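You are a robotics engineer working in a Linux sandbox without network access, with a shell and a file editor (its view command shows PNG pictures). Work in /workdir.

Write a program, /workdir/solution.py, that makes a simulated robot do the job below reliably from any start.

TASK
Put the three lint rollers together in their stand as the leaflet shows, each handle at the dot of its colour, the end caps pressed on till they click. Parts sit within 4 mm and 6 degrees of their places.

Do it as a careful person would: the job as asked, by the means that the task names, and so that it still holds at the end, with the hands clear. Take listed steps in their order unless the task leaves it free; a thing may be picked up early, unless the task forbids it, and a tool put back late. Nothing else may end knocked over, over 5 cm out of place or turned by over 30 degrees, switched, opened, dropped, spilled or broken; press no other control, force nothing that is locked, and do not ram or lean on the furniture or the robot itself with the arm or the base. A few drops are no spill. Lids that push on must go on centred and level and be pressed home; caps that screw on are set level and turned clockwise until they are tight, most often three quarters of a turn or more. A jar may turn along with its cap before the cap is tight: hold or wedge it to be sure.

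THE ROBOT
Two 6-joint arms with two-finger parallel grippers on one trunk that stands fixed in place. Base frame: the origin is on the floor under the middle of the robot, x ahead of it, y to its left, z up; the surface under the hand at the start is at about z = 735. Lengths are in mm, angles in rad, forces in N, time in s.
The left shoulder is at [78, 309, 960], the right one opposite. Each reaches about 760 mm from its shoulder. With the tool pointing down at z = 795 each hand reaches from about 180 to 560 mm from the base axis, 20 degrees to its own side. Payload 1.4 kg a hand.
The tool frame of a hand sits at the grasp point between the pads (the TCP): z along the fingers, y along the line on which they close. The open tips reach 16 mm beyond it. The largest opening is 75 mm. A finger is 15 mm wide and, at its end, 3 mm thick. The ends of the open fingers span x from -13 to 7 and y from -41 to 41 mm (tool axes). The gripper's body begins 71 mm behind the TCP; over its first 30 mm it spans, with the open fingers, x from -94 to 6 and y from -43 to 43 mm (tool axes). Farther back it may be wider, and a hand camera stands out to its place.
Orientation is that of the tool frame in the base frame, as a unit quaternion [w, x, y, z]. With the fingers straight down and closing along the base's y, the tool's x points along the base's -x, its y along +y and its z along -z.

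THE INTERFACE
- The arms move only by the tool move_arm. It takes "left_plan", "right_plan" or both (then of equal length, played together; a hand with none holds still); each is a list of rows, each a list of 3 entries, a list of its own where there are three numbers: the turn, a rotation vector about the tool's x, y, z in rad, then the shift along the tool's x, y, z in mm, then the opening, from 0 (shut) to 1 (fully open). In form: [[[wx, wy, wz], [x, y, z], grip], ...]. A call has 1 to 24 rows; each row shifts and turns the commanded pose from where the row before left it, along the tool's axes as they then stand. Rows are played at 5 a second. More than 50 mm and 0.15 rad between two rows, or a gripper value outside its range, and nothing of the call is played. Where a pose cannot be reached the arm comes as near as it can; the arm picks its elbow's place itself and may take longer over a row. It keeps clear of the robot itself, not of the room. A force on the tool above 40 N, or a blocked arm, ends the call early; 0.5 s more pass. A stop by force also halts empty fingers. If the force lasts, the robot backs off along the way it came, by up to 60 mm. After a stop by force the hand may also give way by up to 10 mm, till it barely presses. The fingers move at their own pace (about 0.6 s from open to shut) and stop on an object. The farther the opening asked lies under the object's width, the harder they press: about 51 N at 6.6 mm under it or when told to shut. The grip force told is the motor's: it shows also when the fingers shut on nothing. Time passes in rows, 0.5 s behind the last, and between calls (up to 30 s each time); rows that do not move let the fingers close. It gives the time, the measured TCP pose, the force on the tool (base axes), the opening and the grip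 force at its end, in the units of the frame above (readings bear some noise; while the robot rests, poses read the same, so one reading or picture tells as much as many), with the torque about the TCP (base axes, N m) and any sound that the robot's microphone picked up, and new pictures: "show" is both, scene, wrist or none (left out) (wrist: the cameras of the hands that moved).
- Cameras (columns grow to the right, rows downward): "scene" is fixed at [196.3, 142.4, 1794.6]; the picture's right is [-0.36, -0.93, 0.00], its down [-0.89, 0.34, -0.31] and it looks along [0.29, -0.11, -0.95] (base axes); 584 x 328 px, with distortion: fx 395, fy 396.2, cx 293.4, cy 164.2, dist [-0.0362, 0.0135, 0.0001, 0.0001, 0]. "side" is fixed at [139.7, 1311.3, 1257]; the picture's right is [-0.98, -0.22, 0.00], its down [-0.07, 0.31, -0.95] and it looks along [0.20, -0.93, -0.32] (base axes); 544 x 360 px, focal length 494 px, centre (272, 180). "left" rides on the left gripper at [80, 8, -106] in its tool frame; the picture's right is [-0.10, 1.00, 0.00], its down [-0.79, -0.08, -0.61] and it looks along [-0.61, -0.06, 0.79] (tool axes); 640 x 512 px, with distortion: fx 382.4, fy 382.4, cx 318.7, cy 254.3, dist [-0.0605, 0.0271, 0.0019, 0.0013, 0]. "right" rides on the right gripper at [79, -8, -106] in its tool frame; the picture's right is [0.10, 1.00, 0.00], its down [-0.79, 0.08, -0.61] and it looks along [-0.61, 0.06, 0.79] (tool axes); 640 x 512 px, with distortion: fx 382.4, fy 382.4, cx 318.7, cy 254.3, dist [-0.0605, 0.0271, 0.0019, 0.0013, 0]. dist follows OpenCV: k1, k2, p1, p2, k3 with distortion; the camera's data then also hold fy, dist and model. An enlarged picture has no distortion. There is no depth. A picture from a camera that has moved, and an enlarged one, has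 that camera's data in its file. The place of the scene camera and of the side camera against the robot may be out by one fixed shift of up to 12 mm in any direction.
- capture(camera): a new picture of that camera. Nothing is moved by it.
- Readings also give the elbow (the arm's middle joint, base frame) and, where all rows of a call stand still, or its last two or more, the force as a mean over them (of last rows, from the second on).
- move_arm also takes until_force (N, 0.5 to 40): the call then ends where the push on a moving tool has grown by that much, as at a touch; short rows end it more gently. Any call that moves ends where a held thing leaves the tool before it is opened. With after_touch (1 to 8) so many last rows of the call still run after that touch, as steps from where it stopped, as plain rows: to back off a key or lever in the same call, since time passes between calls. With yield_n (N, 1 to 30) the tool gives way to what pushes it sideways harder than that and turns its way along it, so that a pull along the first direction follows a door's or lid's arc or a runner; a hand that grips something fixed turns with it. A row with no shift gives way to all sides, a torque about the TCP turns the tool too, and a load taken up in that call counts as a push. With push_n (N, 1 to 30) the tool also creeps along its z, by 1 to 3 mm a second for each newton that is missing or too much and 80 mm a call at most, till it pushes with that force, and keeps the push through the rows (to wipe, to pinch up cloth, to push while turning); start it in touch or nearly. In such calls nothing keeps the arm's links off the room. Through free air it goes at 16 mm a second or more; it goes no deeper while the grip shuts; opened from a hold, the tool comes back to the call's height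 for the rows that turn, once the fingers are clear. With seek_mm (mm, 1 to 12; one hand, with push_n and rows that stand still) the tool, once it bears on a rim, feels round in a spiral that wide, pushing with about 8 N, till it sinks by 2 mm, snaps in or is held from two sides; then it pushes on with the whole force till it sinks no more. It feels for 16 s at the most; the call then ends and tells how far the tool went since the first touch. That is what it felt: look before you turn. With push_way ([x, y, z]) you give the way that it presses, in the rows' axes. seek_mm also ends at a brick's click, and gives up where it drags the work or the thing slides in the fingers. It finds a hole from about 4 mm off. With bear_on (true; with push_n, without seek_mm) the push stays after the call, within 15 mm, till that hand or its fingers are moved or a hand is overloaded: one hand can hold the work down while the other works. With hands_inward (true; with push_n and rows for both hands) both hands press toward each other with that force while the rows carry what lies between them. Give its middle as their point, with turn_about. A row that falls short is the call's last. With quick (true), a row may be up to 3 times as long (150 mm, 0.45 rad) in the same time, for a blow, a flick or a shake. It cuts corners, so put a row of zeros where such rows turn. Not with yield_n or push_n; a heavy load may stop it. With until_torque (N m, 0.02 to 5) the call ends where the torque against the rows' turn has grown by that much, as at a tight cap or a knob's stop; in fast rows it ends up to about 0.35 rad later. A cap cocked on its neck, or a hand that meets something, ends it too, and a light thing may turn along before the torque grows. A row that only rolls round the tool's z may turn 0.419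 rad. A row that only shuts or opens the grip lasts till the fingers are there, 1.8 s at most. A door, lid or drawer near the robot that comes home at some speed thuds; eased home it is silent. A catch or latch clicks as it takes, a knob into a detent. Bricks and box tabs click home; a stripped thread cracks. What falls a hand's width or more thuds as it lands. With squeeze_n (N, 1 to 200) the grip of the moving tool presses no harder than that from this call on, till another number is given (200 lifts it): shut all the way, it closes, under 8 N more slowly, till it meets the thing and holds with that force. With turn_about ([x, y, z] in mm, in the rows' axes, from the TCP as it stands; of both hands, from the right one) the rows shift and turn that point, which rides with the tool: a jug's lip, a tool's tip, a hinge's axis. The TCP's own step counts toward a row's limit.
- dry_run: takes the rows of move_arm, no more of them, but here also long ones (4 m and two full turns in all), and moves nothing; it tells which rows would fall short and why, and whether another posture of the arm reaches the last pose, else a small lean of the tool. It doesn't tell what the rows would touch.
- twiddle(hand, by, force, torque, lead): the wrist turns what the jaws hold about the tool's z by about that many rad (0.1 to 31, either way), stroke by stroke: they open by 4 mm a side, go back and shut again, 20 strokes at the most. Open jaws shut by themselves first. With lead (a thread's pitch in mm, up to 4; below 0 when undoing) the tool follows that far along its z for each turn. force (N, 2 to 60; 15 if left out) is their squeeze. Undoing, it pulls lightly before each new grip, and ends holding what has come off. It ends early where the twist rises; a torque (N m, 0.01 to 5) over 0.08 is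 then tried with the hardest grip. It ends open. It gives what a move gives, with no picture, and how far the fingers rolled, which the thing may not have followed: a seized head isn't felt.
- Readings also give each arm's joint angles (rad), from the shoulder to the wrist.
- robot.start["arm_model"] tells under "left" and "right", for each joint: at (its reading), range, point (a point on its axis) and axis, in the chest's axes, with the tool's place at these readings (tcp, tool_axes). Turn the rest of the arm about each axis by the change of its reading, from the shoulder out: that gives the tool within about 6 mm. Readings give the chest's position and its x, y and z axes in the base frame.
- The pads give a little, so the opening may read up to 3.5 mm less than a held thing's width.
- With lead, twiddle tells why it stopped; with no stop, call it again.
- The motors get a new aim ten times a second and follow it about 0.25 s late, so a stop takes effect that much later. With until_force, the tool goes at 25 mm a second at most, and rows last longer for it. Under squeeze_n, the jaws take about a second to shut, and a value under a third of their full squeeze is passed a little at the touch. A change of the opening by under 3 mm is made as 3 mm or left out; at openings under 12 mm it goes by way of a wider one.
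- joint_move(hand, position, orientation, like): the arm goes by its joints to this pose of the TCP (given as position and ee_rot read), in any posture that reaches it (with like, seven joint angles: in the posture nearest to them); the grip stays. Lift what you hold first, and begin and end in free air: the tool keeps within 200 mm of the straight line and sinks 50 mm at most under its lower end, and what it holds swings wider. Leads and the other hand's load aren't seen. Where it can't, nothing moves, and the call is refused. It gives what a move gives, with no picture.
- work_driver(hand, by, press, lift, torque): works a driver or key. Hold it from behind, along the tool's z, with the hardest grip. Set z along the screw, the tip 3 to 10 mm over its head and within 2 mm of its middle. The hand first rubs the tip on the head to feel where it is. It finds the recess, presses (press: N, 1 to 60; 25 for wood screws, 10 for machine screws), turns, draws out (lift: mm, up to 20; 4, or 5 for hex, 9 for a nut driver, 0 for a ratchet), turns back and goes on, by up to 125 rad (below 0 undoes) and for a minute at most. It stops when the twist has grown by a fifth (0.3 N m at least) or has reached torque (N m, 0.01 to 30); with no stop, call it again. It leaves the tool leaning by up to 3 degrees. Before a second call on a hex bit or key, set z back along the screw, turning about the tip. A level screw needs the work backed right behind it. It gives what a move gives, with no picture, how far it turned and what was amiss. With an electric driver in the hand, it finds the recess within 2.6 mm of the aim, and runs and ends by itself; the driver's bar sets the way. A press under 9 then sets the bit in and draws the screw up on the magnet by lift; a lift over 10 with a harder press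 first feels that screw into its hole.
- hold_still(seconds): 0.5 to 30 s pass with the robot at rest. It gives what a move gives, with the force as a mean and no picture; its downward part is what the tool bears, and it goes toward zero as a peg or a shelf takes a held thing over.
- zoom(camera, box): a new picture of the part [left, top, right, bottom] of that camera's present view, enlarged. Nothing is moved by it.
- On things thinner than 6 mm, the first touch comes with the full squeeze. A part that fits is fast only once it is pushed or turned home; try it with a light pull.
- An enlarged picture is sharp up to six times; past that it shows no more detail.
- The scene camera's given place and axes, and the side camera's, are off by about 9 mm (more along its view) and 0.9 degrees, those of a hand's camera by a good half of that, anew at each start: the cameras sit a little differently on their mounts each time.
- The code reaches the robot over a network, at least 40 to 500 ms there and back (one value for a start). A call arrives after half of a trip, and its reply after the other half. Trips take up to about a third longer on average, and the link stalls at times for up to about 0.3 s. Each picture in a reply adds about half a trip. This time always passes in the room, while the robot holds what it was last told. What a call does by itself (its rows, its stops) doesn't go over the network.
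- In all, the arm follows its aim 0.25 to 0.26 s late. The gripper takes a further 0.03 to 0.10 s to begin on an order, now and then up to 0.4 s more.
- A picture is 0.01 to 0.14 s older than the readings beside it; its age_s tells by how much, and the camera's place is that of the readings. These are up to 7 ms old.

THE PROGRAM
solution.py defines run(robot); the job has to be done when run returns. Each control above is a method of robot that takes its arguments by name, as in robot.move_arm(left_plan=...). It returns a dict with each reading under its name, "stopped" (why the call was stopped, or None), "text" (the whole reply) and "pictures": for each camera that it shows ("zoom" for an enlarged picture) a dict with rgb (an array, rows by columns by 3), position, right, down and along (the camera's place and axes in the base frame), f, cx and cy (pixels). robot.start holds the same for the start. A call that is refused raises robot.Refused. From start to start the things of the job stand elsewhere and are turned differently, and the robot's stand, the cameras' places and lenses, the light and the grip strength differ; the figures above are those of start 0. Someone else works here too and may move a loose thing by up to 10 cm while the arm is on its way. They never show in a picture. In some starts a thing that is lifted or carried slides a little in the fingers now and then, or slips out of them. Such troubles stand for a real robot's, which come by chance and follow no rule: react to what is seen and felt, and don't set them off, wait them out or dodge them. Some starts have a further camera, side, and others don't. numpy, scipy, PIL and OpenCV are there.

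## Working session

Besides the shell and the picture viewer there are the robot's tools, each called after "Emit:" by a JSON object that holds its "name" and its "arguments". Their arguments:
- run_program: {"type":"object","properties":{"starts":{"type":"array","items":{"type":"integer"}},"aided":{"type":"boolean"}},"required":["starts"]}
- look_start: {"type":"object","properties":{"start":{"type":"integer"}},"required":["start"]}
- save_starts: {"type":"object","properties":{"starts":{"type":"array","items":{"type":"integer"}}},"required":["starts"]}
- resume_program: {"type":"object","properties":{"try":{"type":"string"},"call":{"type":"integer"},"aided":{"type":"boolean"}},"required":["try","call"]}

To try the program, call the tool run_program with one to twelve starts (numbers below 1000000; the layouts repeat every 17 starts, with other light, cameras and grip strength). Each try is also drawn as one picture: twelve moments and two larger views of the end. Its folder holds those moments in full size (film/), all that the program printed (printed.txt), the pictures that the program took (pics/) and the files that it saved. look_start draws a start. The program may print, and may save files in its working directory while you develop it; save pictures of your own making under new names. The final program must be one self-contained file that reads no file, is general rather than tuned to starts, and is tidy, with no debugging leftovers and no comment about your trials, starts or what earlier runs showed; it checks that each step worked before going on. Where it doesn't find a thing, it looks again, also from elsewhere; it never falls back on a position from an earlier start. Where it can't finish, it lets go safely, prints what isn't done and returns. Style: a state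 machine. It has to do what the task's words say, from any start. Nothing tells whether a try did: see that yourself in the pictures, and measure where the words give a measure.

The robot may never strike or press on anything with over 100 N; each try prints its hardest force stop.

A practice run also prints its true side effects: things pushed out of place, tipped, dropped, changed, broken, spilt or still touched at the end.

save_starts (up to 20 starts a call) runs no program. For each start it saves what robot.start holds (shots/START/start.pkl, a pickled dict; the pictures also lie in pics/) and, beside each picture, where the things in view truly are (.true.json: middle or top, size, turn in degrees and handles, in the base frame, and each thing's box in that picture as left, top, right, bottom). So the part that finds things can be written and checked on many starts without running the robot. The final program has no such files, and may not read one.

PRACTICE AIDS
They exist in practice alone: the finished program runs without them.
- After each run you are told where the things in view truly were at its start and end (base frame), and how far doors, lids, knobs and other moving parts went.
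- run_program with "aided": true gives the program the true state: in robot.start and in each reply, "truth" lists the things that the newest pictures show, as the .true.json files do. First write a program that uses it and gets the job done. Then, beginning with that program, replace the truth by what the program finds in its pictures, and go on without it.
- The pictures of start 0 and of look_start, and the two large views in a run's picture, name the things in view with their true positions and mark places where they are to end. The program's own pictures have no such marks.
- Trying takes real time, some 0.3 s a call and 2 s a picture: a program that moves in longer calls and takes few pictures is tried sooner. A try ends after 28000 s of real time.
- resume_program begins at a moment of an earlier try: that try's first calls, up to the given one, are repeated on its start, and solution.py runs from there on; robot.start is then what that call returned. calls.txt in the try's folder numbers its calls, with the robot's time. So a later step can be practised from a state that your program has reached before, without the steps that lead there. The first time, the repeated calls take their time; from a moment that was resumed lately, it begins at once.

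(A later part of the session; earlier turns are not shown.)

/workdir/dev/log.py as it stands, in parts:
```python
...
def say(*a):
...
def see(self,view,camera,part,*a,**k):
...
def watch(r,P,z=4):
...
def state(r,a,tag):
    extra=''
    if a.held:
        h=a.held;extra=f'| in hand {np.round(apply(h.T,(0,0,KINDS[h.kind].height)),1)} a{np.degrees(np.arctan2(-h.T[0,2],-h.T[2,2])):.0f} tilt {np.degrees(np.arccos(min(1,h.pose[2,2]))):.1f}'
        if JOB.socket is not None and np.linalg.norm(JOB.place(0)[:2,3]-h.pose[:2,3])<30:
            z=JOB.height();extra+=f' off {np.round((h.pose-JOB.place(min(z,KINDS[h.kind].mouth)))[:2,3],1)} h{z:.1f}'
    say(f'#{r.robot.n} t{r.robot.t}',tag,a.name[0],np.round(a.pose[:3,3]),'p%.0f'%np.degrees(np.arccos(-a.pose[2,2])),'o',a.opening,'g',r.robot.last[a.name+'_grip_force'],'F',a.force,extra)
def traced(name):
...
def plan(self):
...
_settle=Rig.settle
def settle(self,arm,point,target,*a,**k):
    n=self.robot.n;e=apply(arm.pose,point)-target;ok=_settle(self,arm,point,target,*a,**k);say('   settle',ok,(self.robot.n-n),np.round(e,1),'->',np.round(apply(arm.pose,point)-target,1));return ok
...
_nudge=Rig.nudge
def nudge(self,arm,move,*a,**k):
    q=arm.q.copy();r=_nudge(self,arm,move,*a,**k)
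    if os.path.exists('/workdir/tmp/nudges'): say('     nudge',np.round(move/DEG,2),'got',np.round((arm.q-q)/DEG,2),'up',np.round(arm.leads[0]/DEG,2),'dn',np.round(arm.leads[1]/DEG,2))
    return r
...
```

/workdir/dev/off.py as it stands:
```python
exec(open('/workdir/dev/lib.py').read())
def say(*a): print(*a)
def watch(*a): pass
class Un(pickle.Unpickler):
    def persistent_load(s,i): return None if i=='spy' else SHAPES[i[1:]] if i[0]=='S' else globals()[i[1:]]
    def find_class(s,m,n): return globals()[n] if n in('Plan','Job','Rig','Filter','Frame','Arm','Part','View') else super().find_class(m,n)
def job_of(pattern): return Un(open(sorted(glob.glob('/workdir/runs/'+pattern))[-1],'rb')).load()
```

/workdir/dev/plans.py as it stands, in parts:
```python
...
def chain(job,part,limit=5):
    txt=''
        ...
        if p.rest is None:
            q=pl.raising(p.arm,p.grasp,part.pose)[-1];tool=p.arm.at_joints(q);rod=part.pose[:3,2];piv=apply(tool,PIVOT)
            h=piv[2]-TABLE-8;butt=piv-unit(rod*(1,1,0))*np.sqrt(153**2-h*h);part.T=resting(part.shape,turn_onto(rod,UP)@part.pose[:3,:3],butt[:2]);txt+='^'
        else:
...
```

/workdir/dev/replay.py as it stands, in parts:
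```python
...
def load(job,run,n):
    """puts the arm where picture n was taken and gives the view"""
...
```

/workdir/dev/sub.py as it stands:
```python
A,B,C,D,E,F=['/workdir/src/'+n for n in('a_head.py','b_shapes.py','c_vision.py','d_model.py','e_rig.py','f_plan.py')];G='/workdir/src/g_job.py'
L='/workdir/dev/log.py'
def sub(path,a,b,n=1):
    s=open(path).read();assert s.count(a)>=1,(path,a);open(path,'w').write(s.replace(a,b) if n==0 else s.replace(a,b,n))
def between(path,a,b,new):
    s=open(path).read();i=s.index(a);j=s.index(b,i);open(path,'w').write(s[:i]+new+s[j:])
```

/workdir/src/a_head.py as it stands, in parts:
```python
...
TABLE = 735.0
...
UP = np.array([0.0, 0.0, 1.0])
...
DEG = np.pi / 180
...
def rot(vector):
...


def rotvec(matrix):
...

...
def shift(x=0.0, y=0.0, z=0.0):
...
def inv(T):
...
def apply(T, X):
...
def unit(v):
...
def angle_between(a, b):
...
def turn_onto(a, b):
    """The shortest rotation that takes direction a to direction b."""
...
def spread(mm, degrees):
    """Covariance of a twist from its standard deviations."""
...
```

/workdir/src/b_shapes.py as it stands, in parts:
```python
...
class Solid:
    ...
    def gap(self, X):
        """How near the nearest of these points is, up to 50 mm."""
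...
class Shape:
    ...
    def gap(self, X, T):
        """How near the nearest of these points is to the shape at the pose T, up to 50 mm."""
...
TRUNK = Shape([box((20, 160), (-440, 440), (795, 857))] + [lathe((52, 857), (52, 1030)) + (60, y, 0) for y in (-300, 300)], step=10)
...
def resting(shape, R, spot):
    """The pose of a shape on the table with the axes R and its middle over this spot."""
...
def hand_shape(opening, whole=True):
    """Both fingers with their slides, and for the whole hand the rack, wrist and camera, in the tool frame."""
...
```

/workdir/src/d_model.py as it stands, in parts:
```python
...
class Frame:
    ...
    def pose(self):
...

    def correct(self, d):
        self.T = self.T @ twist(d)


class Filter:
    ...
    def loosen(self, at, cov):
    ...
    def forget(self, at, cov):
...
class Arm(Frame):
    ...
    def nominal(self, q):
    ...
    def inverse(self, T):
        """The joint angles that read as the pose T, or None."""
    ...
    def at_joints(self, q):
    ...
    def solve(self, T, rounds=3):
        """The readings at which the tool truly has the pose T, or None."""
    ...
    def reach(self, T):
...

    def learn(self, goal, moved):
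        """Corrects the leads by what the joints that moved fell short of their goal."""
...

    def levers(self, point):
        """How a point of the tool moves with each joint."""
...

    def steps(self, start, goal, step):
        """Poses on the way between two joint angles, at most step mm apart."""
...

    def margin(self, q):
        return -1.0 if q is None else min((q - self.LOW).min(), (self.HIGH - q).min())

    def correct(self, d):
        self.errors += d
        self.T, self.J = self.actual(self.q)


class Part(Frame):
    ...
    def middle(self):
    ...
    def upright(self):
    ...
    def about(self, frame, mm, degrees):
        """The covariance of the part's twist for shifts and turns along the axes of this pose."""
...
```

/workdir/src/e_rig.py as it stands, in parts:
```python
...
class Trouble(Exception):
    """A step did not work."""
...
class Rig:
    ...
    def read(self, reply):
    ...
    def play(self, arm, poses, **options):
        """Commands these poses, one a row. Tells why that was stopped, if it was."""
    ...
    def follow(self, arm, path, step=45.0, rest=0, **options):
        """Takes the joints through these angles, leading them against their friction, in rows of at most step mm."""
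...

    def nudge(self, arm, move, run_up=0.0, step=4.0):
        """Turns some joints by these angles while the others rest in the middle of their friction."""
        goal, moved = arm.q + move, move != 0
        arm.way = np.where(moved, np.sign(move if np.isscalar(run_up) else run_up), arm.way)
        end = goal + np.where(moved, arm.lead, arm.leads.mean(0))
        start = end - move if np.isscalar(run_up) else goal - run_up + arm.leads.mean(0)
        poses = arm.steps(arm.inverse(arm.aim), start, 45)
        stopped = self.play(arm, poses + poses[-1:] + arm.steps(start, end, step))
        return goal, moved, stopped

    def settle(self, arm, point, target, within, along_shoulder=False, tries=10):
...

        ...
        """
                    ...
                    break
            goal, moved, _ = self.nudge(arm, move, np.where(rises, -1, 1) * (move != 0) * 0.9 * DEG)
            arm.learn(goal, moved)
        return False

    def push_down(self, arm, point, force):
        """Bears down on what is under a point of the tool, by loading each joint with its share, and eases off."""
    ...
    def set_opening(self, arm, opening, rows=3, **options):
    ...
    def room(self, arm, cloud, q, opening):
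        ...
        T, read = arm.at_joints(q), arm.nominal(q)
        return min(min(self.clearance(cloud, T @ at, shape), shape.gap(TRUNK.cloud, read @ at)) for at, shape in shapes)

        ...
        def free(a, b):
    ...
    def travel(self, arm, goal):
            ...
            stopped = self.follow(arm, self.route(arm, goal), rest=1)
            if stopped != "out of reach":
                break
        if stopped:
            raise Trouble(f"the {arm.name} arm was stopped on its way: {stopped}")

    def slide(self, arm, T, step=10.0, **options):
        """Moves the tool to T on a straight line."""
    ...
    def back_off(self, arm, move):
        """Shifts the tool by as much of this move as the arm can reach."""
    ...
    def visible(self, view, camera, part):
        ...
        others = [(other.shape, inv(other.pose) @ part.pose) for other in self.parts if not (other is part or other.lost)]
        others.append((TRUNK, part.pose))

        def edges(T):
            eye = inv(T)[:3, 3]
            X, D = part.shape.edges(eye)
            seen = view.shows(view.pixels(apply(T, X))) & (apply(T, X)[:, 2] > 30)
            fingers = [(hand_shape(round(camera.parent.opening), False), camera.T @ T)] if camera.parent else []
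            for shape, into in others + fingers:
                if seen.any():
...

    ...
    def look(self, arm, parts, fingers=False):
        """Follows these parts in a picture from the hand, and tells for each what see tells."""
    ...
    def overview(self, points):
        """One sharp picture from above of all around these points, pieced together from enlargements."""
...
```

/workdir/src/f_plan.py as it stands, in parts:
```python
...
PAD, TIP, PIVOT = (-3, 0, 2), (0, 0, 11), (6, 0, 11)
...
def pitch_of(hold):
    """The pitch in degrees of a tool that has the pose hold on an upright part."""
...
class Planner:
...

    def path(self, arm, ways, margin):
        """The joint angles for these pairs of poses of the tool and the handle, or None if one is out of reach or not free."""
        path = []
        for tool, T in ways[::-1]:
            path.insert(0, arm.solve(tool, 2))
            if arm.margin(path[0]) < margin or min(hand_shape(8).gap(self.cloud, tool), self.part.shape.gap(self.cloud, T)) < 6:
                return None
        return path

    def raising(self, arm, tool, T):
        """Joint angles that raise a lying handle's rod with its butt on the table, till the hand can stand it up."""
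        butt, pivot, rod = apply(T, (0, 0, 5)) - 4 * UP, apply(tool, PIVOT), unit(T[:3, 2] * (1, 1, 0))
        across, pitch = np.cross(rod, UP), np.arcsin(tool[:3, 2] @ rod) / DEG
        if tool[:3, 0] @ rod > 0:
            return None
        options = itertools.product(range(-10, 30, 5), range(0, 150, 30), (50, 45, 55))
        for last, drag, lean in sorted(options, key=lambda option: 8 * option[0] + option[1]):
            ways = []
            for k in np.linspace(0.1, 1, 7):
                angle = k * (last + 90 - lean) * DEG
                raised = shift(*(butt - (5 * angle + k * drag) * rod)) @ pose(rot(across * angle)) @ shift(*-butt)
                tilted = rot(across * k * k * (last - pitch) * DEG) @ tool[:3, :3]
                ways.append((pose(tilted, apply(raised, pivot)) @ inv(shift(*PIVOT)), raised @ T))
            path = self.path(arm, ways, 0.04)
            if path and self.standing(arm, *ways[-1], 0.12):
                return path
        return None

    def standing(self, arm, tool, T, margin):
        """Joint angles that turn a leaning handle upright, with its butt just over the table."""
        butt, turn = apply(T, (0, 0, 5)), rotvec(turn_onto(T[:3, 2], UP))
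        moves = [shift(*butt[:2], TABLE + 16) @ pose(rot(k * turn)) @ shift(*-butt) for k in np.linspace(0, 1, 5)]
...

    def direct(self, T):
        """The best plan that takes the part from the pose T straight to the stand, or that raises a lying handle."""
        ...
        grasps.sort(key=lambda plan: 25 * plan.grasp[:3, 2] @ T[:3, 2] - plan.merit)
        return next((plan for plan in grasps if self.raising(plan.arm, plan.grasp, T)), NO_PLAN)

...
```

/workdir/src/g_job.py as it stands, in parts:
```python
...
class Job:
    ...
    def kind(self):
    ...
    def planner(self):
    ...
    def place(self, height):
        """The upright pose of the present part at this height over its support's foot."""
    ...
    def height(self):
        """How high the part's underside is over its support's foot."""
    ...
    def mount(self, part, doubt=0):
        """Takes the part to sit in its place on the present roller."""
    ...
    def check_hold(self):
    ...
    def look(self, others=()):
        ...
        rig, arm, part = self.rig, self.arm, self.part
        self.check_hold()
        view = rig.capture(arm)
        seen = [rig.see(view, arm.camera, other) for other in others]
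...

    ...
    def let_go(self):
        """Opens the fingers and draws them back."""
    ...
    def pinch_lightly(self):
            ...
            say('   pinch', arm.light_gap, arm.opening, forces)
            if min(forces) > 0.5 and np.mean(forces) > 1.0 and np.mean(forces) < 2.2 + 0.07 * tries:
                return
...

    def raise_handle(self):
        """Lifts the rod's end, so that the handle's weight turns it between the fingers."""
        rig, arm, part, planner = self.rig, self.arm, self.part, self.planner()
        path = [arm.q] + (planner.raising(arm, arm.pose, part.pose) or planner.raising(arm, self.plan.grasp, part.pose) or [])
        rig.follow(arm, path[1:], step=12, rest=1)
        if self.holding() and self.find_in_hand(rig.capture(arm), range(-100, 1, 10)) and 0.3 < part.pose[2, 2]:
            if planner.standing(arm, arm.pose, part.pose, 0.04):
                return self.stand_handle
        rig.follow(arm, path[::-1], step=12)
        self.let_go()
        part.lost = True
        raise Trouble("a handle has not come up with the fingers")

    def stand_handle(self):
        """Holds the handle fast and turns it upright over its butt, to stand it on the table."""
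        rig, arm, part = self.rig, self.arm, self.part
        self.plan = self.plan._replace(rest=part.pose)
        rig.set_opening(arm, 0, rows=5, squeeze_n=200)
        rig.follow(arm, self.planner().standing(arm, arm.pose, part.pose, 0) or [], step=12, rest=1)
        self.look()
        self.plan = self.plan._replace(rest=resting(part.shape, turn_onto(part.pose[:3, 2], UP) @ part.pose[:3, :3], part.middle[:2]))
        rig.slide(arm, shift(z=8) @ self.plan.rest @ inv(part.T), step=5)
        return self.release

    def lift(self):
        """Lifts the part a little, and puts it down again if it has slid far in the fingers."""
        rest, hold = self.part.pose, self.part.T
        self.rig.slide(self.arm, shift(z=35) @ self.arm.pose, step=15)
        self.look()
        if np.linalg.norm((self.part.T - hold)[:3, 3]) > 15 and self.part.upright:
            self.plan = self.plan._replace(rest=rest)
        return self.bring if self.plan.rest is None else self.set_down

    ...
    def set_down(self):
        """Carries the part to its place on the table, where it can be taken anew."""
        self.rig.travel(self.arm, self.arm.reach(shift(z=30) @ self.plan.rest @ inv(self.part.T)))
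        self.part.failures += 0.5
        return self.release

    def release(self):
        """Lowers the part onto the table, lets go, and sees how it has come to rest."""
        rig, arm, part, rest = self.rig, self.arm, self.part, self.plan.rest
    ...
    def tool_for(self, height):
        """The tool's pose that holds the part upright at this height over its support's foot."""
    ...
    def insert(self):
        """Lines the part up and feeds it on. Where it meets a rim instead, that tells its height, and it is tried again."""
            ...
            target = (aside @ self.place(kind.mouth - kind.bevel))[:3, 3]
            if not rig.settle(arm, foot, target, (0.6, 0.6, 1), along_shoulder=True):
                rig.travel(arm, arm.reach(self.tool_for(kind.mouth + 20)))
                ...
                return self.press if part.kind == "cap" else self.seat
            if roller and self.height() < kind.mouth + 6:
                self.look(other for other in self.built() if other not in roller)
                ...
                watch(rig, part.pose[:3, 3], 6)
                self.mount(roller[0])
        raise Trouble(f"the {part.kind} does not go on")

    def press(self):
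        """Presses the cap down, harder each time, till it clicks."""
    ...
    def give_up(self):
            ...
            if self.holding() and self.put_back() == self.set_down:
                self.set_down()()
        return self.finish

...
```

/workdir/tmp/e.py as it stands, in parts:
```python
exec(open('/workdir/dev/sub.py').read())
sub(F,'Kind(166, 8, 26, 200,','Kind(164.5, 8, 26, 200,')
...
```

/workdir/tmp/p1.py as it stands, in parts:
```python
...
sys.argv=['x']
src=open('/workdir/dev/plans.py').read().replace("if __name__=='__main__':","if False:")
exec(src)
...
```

```bash
cd /workdir && python3 - <<'E'
exec(open('/workdir/dev/sub.py').read())
between(D,'    def learn(self, goal, moved):','    def levers','''    def learn(self, before, driven):
        """Corrects the leads by how far from their command the joints that were driven, or crept, have come to rest."""
        crept = ~driven & (np.abs(self.q - before) > 0.1 * DEG)
        self.way = np.where(crept, np.sign(self.q - before), self.way)
        error = np.clip(self.inverse(self.aim) - self.q - self.lead, -0.8 * DEG, 0.8 * DEG) * (driven | crept)
        self.leads += np.where(self.way == [[1], [-1]], 0.4, 0.25) * error
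        self.leads = np.clip(self.leads, self.LEADS - 0.9 * DEG, self.LEADS + 0.9 * DEG)

''')
between(D,'    def margin(self, q):','    def correct(self, d):\n        self.errors','''    def margin(self, q):
        """How far the joints are from their limits, and from where the robot keeps the hand off its trunk."""
        if q is None:
            return -1.0
        return min((q - self.LOW).min(), (self.HIGH - q).min(), (hand_shape(50).gap(TRUNK.cloud, self.nominal(q)) - 8) / 80)

''')
between(E,'    def nudge(','    def settle','''    def nudge(self, arm, move, run_up=0.0, step=4.0):
        """Turns some joints by these angles while the others rest in the middle of their friction."""
        goal, driven = arm.q + move, move != 0
        arm.way = np.where(driven, np.sign(move if np.isscalar(run_up) else run_up), arm.way)
        end = goal + np.where(driven, arm.lead, arm.leads.mean(0))
        start = end - move if np.isscalar(run_up) else goal - run_up + arm.leads.mean(0)
        poses = arm.steps(arm.inverse(arm.aim), start, 45)
        return self.play(arm, poses + poses[-1:] + arm.steps(start, end, step))

''')
sub(E,'''            goal, moved, _ = self.nudge(arm, move, np.where(rises, -1, 1) * (move != 0) * 0.9 * DEG)
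            arm.learn(goal, moved)''','''            before = arm.q
            if not self.nudge(arm, move, np.where(rises, -1, 1) * (move != 0) * 0.9 * DEG):
                arm.learn(before, move != 0)''')
sub(E,'''            if stopped != "out of reach":
                break
''','''            if stopped != "out of reach":
                break
            self.back_off(arm, 10 * UP + 18 * unit((arm.pose - arm.mount)[:3, 3] * (1, 1, 0)))
''')
sub(E,'shape.gap(TRUNK.cloud, read @ at)) for at','shape.gap(TRUNK.cloud, read @ at) - 4) for at')
sub(E,'''            fingers = [(hand_shape(round(camera.parent.opening), False), camera.T @ T)] if camera.parent else []
            for shape, into in others + fingers:''','''            for shape, into in others + [(hand, at @ T) for hand, at in hands]:''')
sub(E,'''        others.append((TRUNK, part.pose))
''','''        others.append((TRUNK, part.pose))
        hands = [(hand_shape(round(arm.opening), camera is self.scene), inv(arm.pose) @ camera.pose)
                 for arm in self.arms if camera in (self.scene, arm.camera)]
''')
between(F,'    def path(self','    def direct','''    def path(self, arm, ways, margin):
        """The joint angles for these pairs of poses of the tool and the handle, or None if one is out of reach or not free."""
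        path = []
        for tool, T in ways[::-1]:
            path.insert(0, arm.solve(tool, 2))
            if arm.margin(path[0]) < margin or min(hand_shape(8).gap(self.cloud, tool), self.part.shape.gap(self.cloud, T)) < 80 * margin:
                return None
        return path

    def raising(self, arm, tool, T, margin):
        """How to stand a lying handle up: the joint angles that raise its rod with the butt on the table,
        its pose in the hand after that, and the joint angles that turn it upright just over the table."""
        butt, pivot, rod = apply(T, (0, 0, 5)) - 4 * UP, apply(tool, PIVOT), unit(T[:3, 2] * (1, 1, 0))
        across, pitch = np.cross(rod, UP), np.arcsin(tool[:3, 2] @ rod) / DEG
        options = itertools.product(range(-10, 25, 5), range(0, 150, 30), (40, 46, 52)) if tool[:3, 0] @ rod < 0 else []
        for last, drag, lean in sorted(options, key=lambda option: np.dot(option, (8, 1, 6))):
            rise, ways = (last + 90 - lean) * DEG, []
            for k in np.linspace(0.1, 1, 7):
                raised = shift(*(butt - k * (5 * rise + drag) * rod)) @ pose(rot(across * k * rise)) @ shift(*-butt)
                tilted = rot(across * k * k * (last - pitch) * DEG) @ tool[:3, :3]
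                ways.append((pose(tilted, apply(raised, pivot)) @ inv(shift(*PIVOT)), raised @ T))
            hand, handle = ways[-1]
            foot, turn = apply(handle, (0, 0, 5)), rotvec(turn_onto(handle[:3, 2], UP))
            moves = [shift(*foot[:2], TABLE + 18) @ pose(rot(k * turn)) @ shift(*-foot) for k in np.linspace(0, 1, 5)]
            ways += [(move @ hand, move @ handle) for move in moves]
            path = self.path(arm, ways + [(ways[-1][0] @ shift(z=-35), ways[-1][1])], margin)
            if path:
                return path[:7], inv(hand) @ handle, path[7:-1]
        return None

''')
sub(F,'self.raising(plan.arm, plan.grasp, T))','self.raising(plan.arm, plan.grasp, T, 0.1))')
between(G,'    def raise_handle(self):','    def lift(self):','''    def raise_handle(self):
        """Lifts the rod's end, so that the handle's weight turns it between the fingers; then grips it and turns it upright."""
        rig, arm, part = self.rig, self.arm, self.part
        way = self.planner().raising(arm, arm.pose, part.pose, 0.05)
        if not way:
            self.let_go()
            raise Trouble("a handle cannot be raised where it lies")
        raising, part.T, standing = way
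        rig.follow(arm, raising, step=12, rest=1)
        rig.set_opening(arm, 0, rows=5, squeeze_n=200)
        rig.filter.forget(part.at, part.about(arm.pose @ shift(*PIVOT), (2, 0.5, 2), (1.5, 5, 2)) + spread((0, 0, 3), (0, 0, 4)))
        self.plan = self.plan._replace(rest=part.pose)
        self.check_hold()
        rig.follow(arm, standing, step=12, rest=1)
        return self.stand_handle

    def stand_handle(self):
        """Sees, also from above, how the handle hangs, and corrects that till it would stand by itself."""
        rig, arm, part = self.rig, self.arm, self.part
        self.look()
        for _ in range(3):
            rig.filter.loosen(part.at, part.about(arm.pose @ shift(*PIVOT), 0.3, (0.3, 1.5, 0.3)))
            rig.see(rig.overview(apply(part.pose, part.shape.points)), rig.scene, part)
            rest = resting(part.shape, turn_onto(part.pose[:3, 2], UP) @ part.pose[:3, :3], part.middle[:2])
            watch(rig, part.middle, 3)
            if angle_between(part.pose[:3, 2], UP) < 1.5 * DEG:
                break
            rig.slide(arm, shift(z=10) @ rest @ inv(part.T), step=8, rest=1)
        self.plan = self.plan._replace(rest=rest)
        return self.release

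''')
sub(G,'''        self.part.failures += 0.5
        return self.release''','''        self.part.failures += 0.5
        if self.part.kind == "handle" and self.plan.rest[2, 2] > 0.9:
            return self.stand_handle
        self.look()
        return self.release''')
sub(G,'''        self.look()
        rig.slide(arm, shift(z=-1.5) @ rest''','''        self.check_hold()
        rig.slide(arm, shift(z=-1.5) @ rest''')
sub(G,'''                self.set_down()()
''','''                state = self.set_down
                while self.arm.held:
                    state = state()
''')
sub(G,'''            if min(forces) > 0.5 and np.mean(forces) > 1.0 and np.mean(forces) < 2.2 + 0.07 * tries:''','''            if min(forces) > 0.8 and 1.4 < np.mean(forces) < 2.5 + 0.1 * tries:''')
between(G,'            if not rig.settle(arm, foot, target, (0.6','            if roller and self.height() < kind.mouth + 6','''            within = 0.5 + 0.1 * kind.bevel
            if rig.settle(arm, foot, target, (within, within, 1), along_shoulder=True):
                watch(rig, part.pose[:3, 3], 6)
                rig.nudge(arm, np.eye(6)[1] * (kind.mouth - 11 - self.height()) / drift[2])
                watch(rig, part.pose[:3, 3], 6)
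            if not roller and 1.5 < kind.mouth - self.height() < 6:
                rig.push_down(arm, foot, 10)
                watch(rig, part.pose[:3, 3], 6)
            if self.height() < kind.mouth - 4 - kind.bevel / 2 and np.linalg.norm((part.pose - self.place(0))[:2, 3]) < 8:
                return self.press if part.kind == "cap" else self.seat
''')
sub(G,'if roller and self.height() < kind.mouth + 6:','if roller and self.height() < kind.mouth + 6 and settled:')
sub(G,'''            if rig.settle(arm, foot, target, (within, within, 1), along_shoulder=True):''','''            settled = rig.settle(arm, foot, target, (within, within, 1), along_shoulder=True)
            if settled:''')
sub(G,'''                self.mount(roller[0])
        raise Trouble(f"the {part.kind} does not go on")''','''                self.mount(roller[0])
            if not settled:
                rig.travel(arm, arm.reach(self.tool_for(kind.mouth + 20)))
        raise Trouble(f"the {part.kind} does not go on")''')
sub('/workdir/dev/plans.py','''q=pl.raising(p.arm,p.grasp,part.pose)[-1];tool=p.arm.at_joints(q);rod=part.pose[:3,2];piv=apply(tool,PIVOT)
            h=piv[2]-TABLE-8;butt=piv-unit(rod*(1,1,0))*np.sqrt(153**2-h*h);part.T=resting(part.shape,turn_onto(rod,UP)@part.pose[:3,:3],butt[:2]);txt+='^\'''','''_,h,q=pl.raising(p.arm,p.grasp,part.pose,.1);T=p.arm.at_joints(q[-1])@h;part.T=resting(part.shape,T[:3,:3],T[:2,3]);txt+='^%.0f'%pitch_of(inv(h))''')
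# truth of the held part beside the estimate
sub(L,'''    say(f'#{r.robot.n} t{r.robot.t}',tag''','''    if a.held and a.held.kind=='handle' and r.robot.truth:
        t=min((t for t in (r.robot.truth['things'] if isinstance(r.robot.truth,dict) else r.robot.truth) if 'centre' in t),key=lambda t:np.linalg.norm(t['centre']-a.held.middle));extra+=f' true {np.round(t["centre"]-a.held.middle,1)}'
    say(f'#{r.robot.n} t{r.robot.t}',tag''')
E
python3 - <<'E'
import pickle
s=pickle.load(open('/workdir/runs/037_start0/first.pkl','rb'));t=s['truth'];print(type(t),str(t)[:600])
E
export OMP_NUM_THREADS=1; seq 0 16 | xargs -P 2 -n 1 python3 dev/plans.py 2>&1 | sort -n | cut -c1-260
```

```text
<class 'list'> [{'name': 'roller stand', 'centre': [540.0, 132.0, 758.0], 'size': [220.0, 84.0, 46.0], 'yaw': 100.0, 'tilt': 0, 'foot_top_z': [735.0, 781.0]}, {'name': 'red roller handle', 'centre': [515.0, 408.0, 744.0], 'size': [36.0, 18.0, 170.0], 'yaw': -90.0, 'tilt': 90, 'foot_top_z': [735.0, 753.0]}, {'name': 'roller spool', 'centre': [437.0, 156.0, 774.0], 'size': [38.0, 38.0, 79.0], 'yaw': 160.0, 'tilt': 0, 'foot_top_z': [735.0, 814.0]}, {'name': 'sticky refill', 'centre': [397.0, -49.0, 772.0], 'size': [38.0, 38.0, 75.0], 'yaw': -113.0, 'tilt': 0, 'foot_top_z': [735.0, 810.0]}, {'name': 'yellow roll
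0 14s l49/p15^40l47/p30 l49/p22^40l46/p22 l48/p22^40l47/p22 l43/p38 l44/p30 l45/p30 l42/p38 r35/p55 l43/p30 l39/p30 l39/p22 l36/p46
1 19s l48/p-0^40l47/p15 l47/p15^40l47/p15 l46/p-0^40l47/p15 l44/p22 l45/p15 l44/p22 l45/p15 l41/p30 l42/p38 l40/p15 l38/p15 l40/p15
2 13s l40/p22^40l47/p30 l49/p15^40l47/p30 l46/p15^40l46/p38 l45/p30 l37/p46 l42/p46 l43/p46 l41/p38 r42/p55 l37/p38 l39/p30 l38/p38
3 17s l47/p8^40l48/p22 l48/p15^40l47/p22 l47/p22^40l46/p22 l33/p15 l45/p30 l43/p30 l44/p30 l42/p22 r41/p55 l37/p30 l39/p22 l40/p22
4 19s l46/p8^40l48/p15 l48/p22^40l48/p15 l47/p22^40l49/p22 l44/p22 l44/p22 l44/p22 l45/p22 l44/p22 l45/p22 l40/p15 l40/p22 l40/p22
5 23s l35/p-0>l37/p-10/t0>l47/p15 l44/p-10^40l47/p15 l43/p-10^40l46/p15 l39/p38 l46/p22 l32/p8 l44/p22 l42/p22 l44/p22 l35/p30 l32/p15 l34/p15
6 18s l43/p-0^40l48/p15 l48/p8^40l47/p15 l47/p15^40l46/p22 l43/p22 l41/p22 l45/p22 l46/p22 l42/p30 l42/p22 l39/p15 l39/p22 l40/p22
7 13s l35/p15^40l48/p22 l48/p15^40l47/p30 l48/p30^40l46/p30 l45/p30 l45/p30 l43/p38 l45/p30 l41/p30 r32/p55 l39/p22 l39/p30 l38/p30
8 16s l48/p8^40l49/p22 l49/p8^40l48/p22 l48/p15^40l47/p22 l45/p22 l43/p30 l44/p30 l45/p22 l41/p30 r44/p38 l40/p22 l38/p38 l39/p30
9 22s l41/p-20/t0>l48/p15 l48/p-0^40l48/p15 l45/p-0^40l47/p15 l42/p22 l44/p22 l43/p22 l45/p22 l43/p30 r44/p38 l37/p22 l40/p22 l38/p22
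10 16s l47/p8^40l48/p22 l47/p8^40l47/p22 l48/p22^40l45/p30 l44/p22 l42/p30 l43/p30 l44/p22 l43/p22 l42/p22 l40/p22 l39/p22 l39/p22
11 26s l37/p-10/t0>l49/p22 l46/p-10^40l46/p15 l47/p-0^40l46/p15 l40/p22 l29/p8 l44/p22 l34/p-0 l44/p22 r45/p30 l37/p22 r37/p38 r38/p-28>l39/p22
12 27s l42/p-10^40l46/p8 l48/p-0^40l48/p15 l47/p-0^40l47/p15 l44/p22 l41/p-10>l39/p46 l39/p15 l45/p22 l43/p22 l42/p15 l38/p22 l39/p22 r41/p-28>l35/p15
13 24s l37/p-0/t0>l46/p30 l45/p-10^40l47/p15 l47/p-0^40l46/p15 l42/p22 l46/p22 l41/p22 l45/p15 l44/p22 r43/p46 l31/p8 l40/p15 l39/p-28>l38/p22
14 30s l34/p-10/t0>l46/p15 l46/p-10/t0>l47/p22 l46/p-10^40l46/p15 l45/p22 l28/p8 l39/p-20>l42/p22 l44/p22 l44/p22 r44/p30 l40/p15 r29/p-28>l38/p22 l39/p30
15 16s l49/p15^40l48/p22 l49/p8^40l49/p22 l47/p8^40l48/p22 l43/p30 l44/p22 l46/p22 l43/p38 l43/p30 l43/p38 l40/p22 l39/p22 l40/p22
16 35s l37/p-10/t0>l47/p22 l36/p-10/t0>l48/p22 l47/p-0^40l47/p15 r45/p30 l45/p22 l35/p-20>l45/p22 r32/p46 r40/p38 l43/p22 r39/p22 l31/p-20>l36/p15 l40/p15
```

```bash
cd /workdir && wc -l src/*.py dev/log.py && ls tmp | head -50 && ls runs | tail -5
```

```text
   95 src/a_head.py
  201 src/b_shapes.py
  179 src/c_vision.py
  228 src/d_model.py
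  369 src/e_rig.py
  182 src/f_plan.py
  480 src/g_job.py
  156 dev/log.py
 1890 total
bak1
bak2
bak3
bak4
cal_004_start2.pkl
cal_004_start25.pkl
cal_004_start9.pkl
e.py
finger.npy
fits.pkl
fits2.pkl
m.jpg
m.png
m2.png
nudges
o.jpg
p1.py
p1.txt
p2.py
p2.txt
pa.txt
pb.txt
r1.py
r2.py
resume
sc14.png
side2.png
t.py
t2.py
t3.py
t4.py
037_start22
037_start24
037_start28
038_start0
039_start19
```

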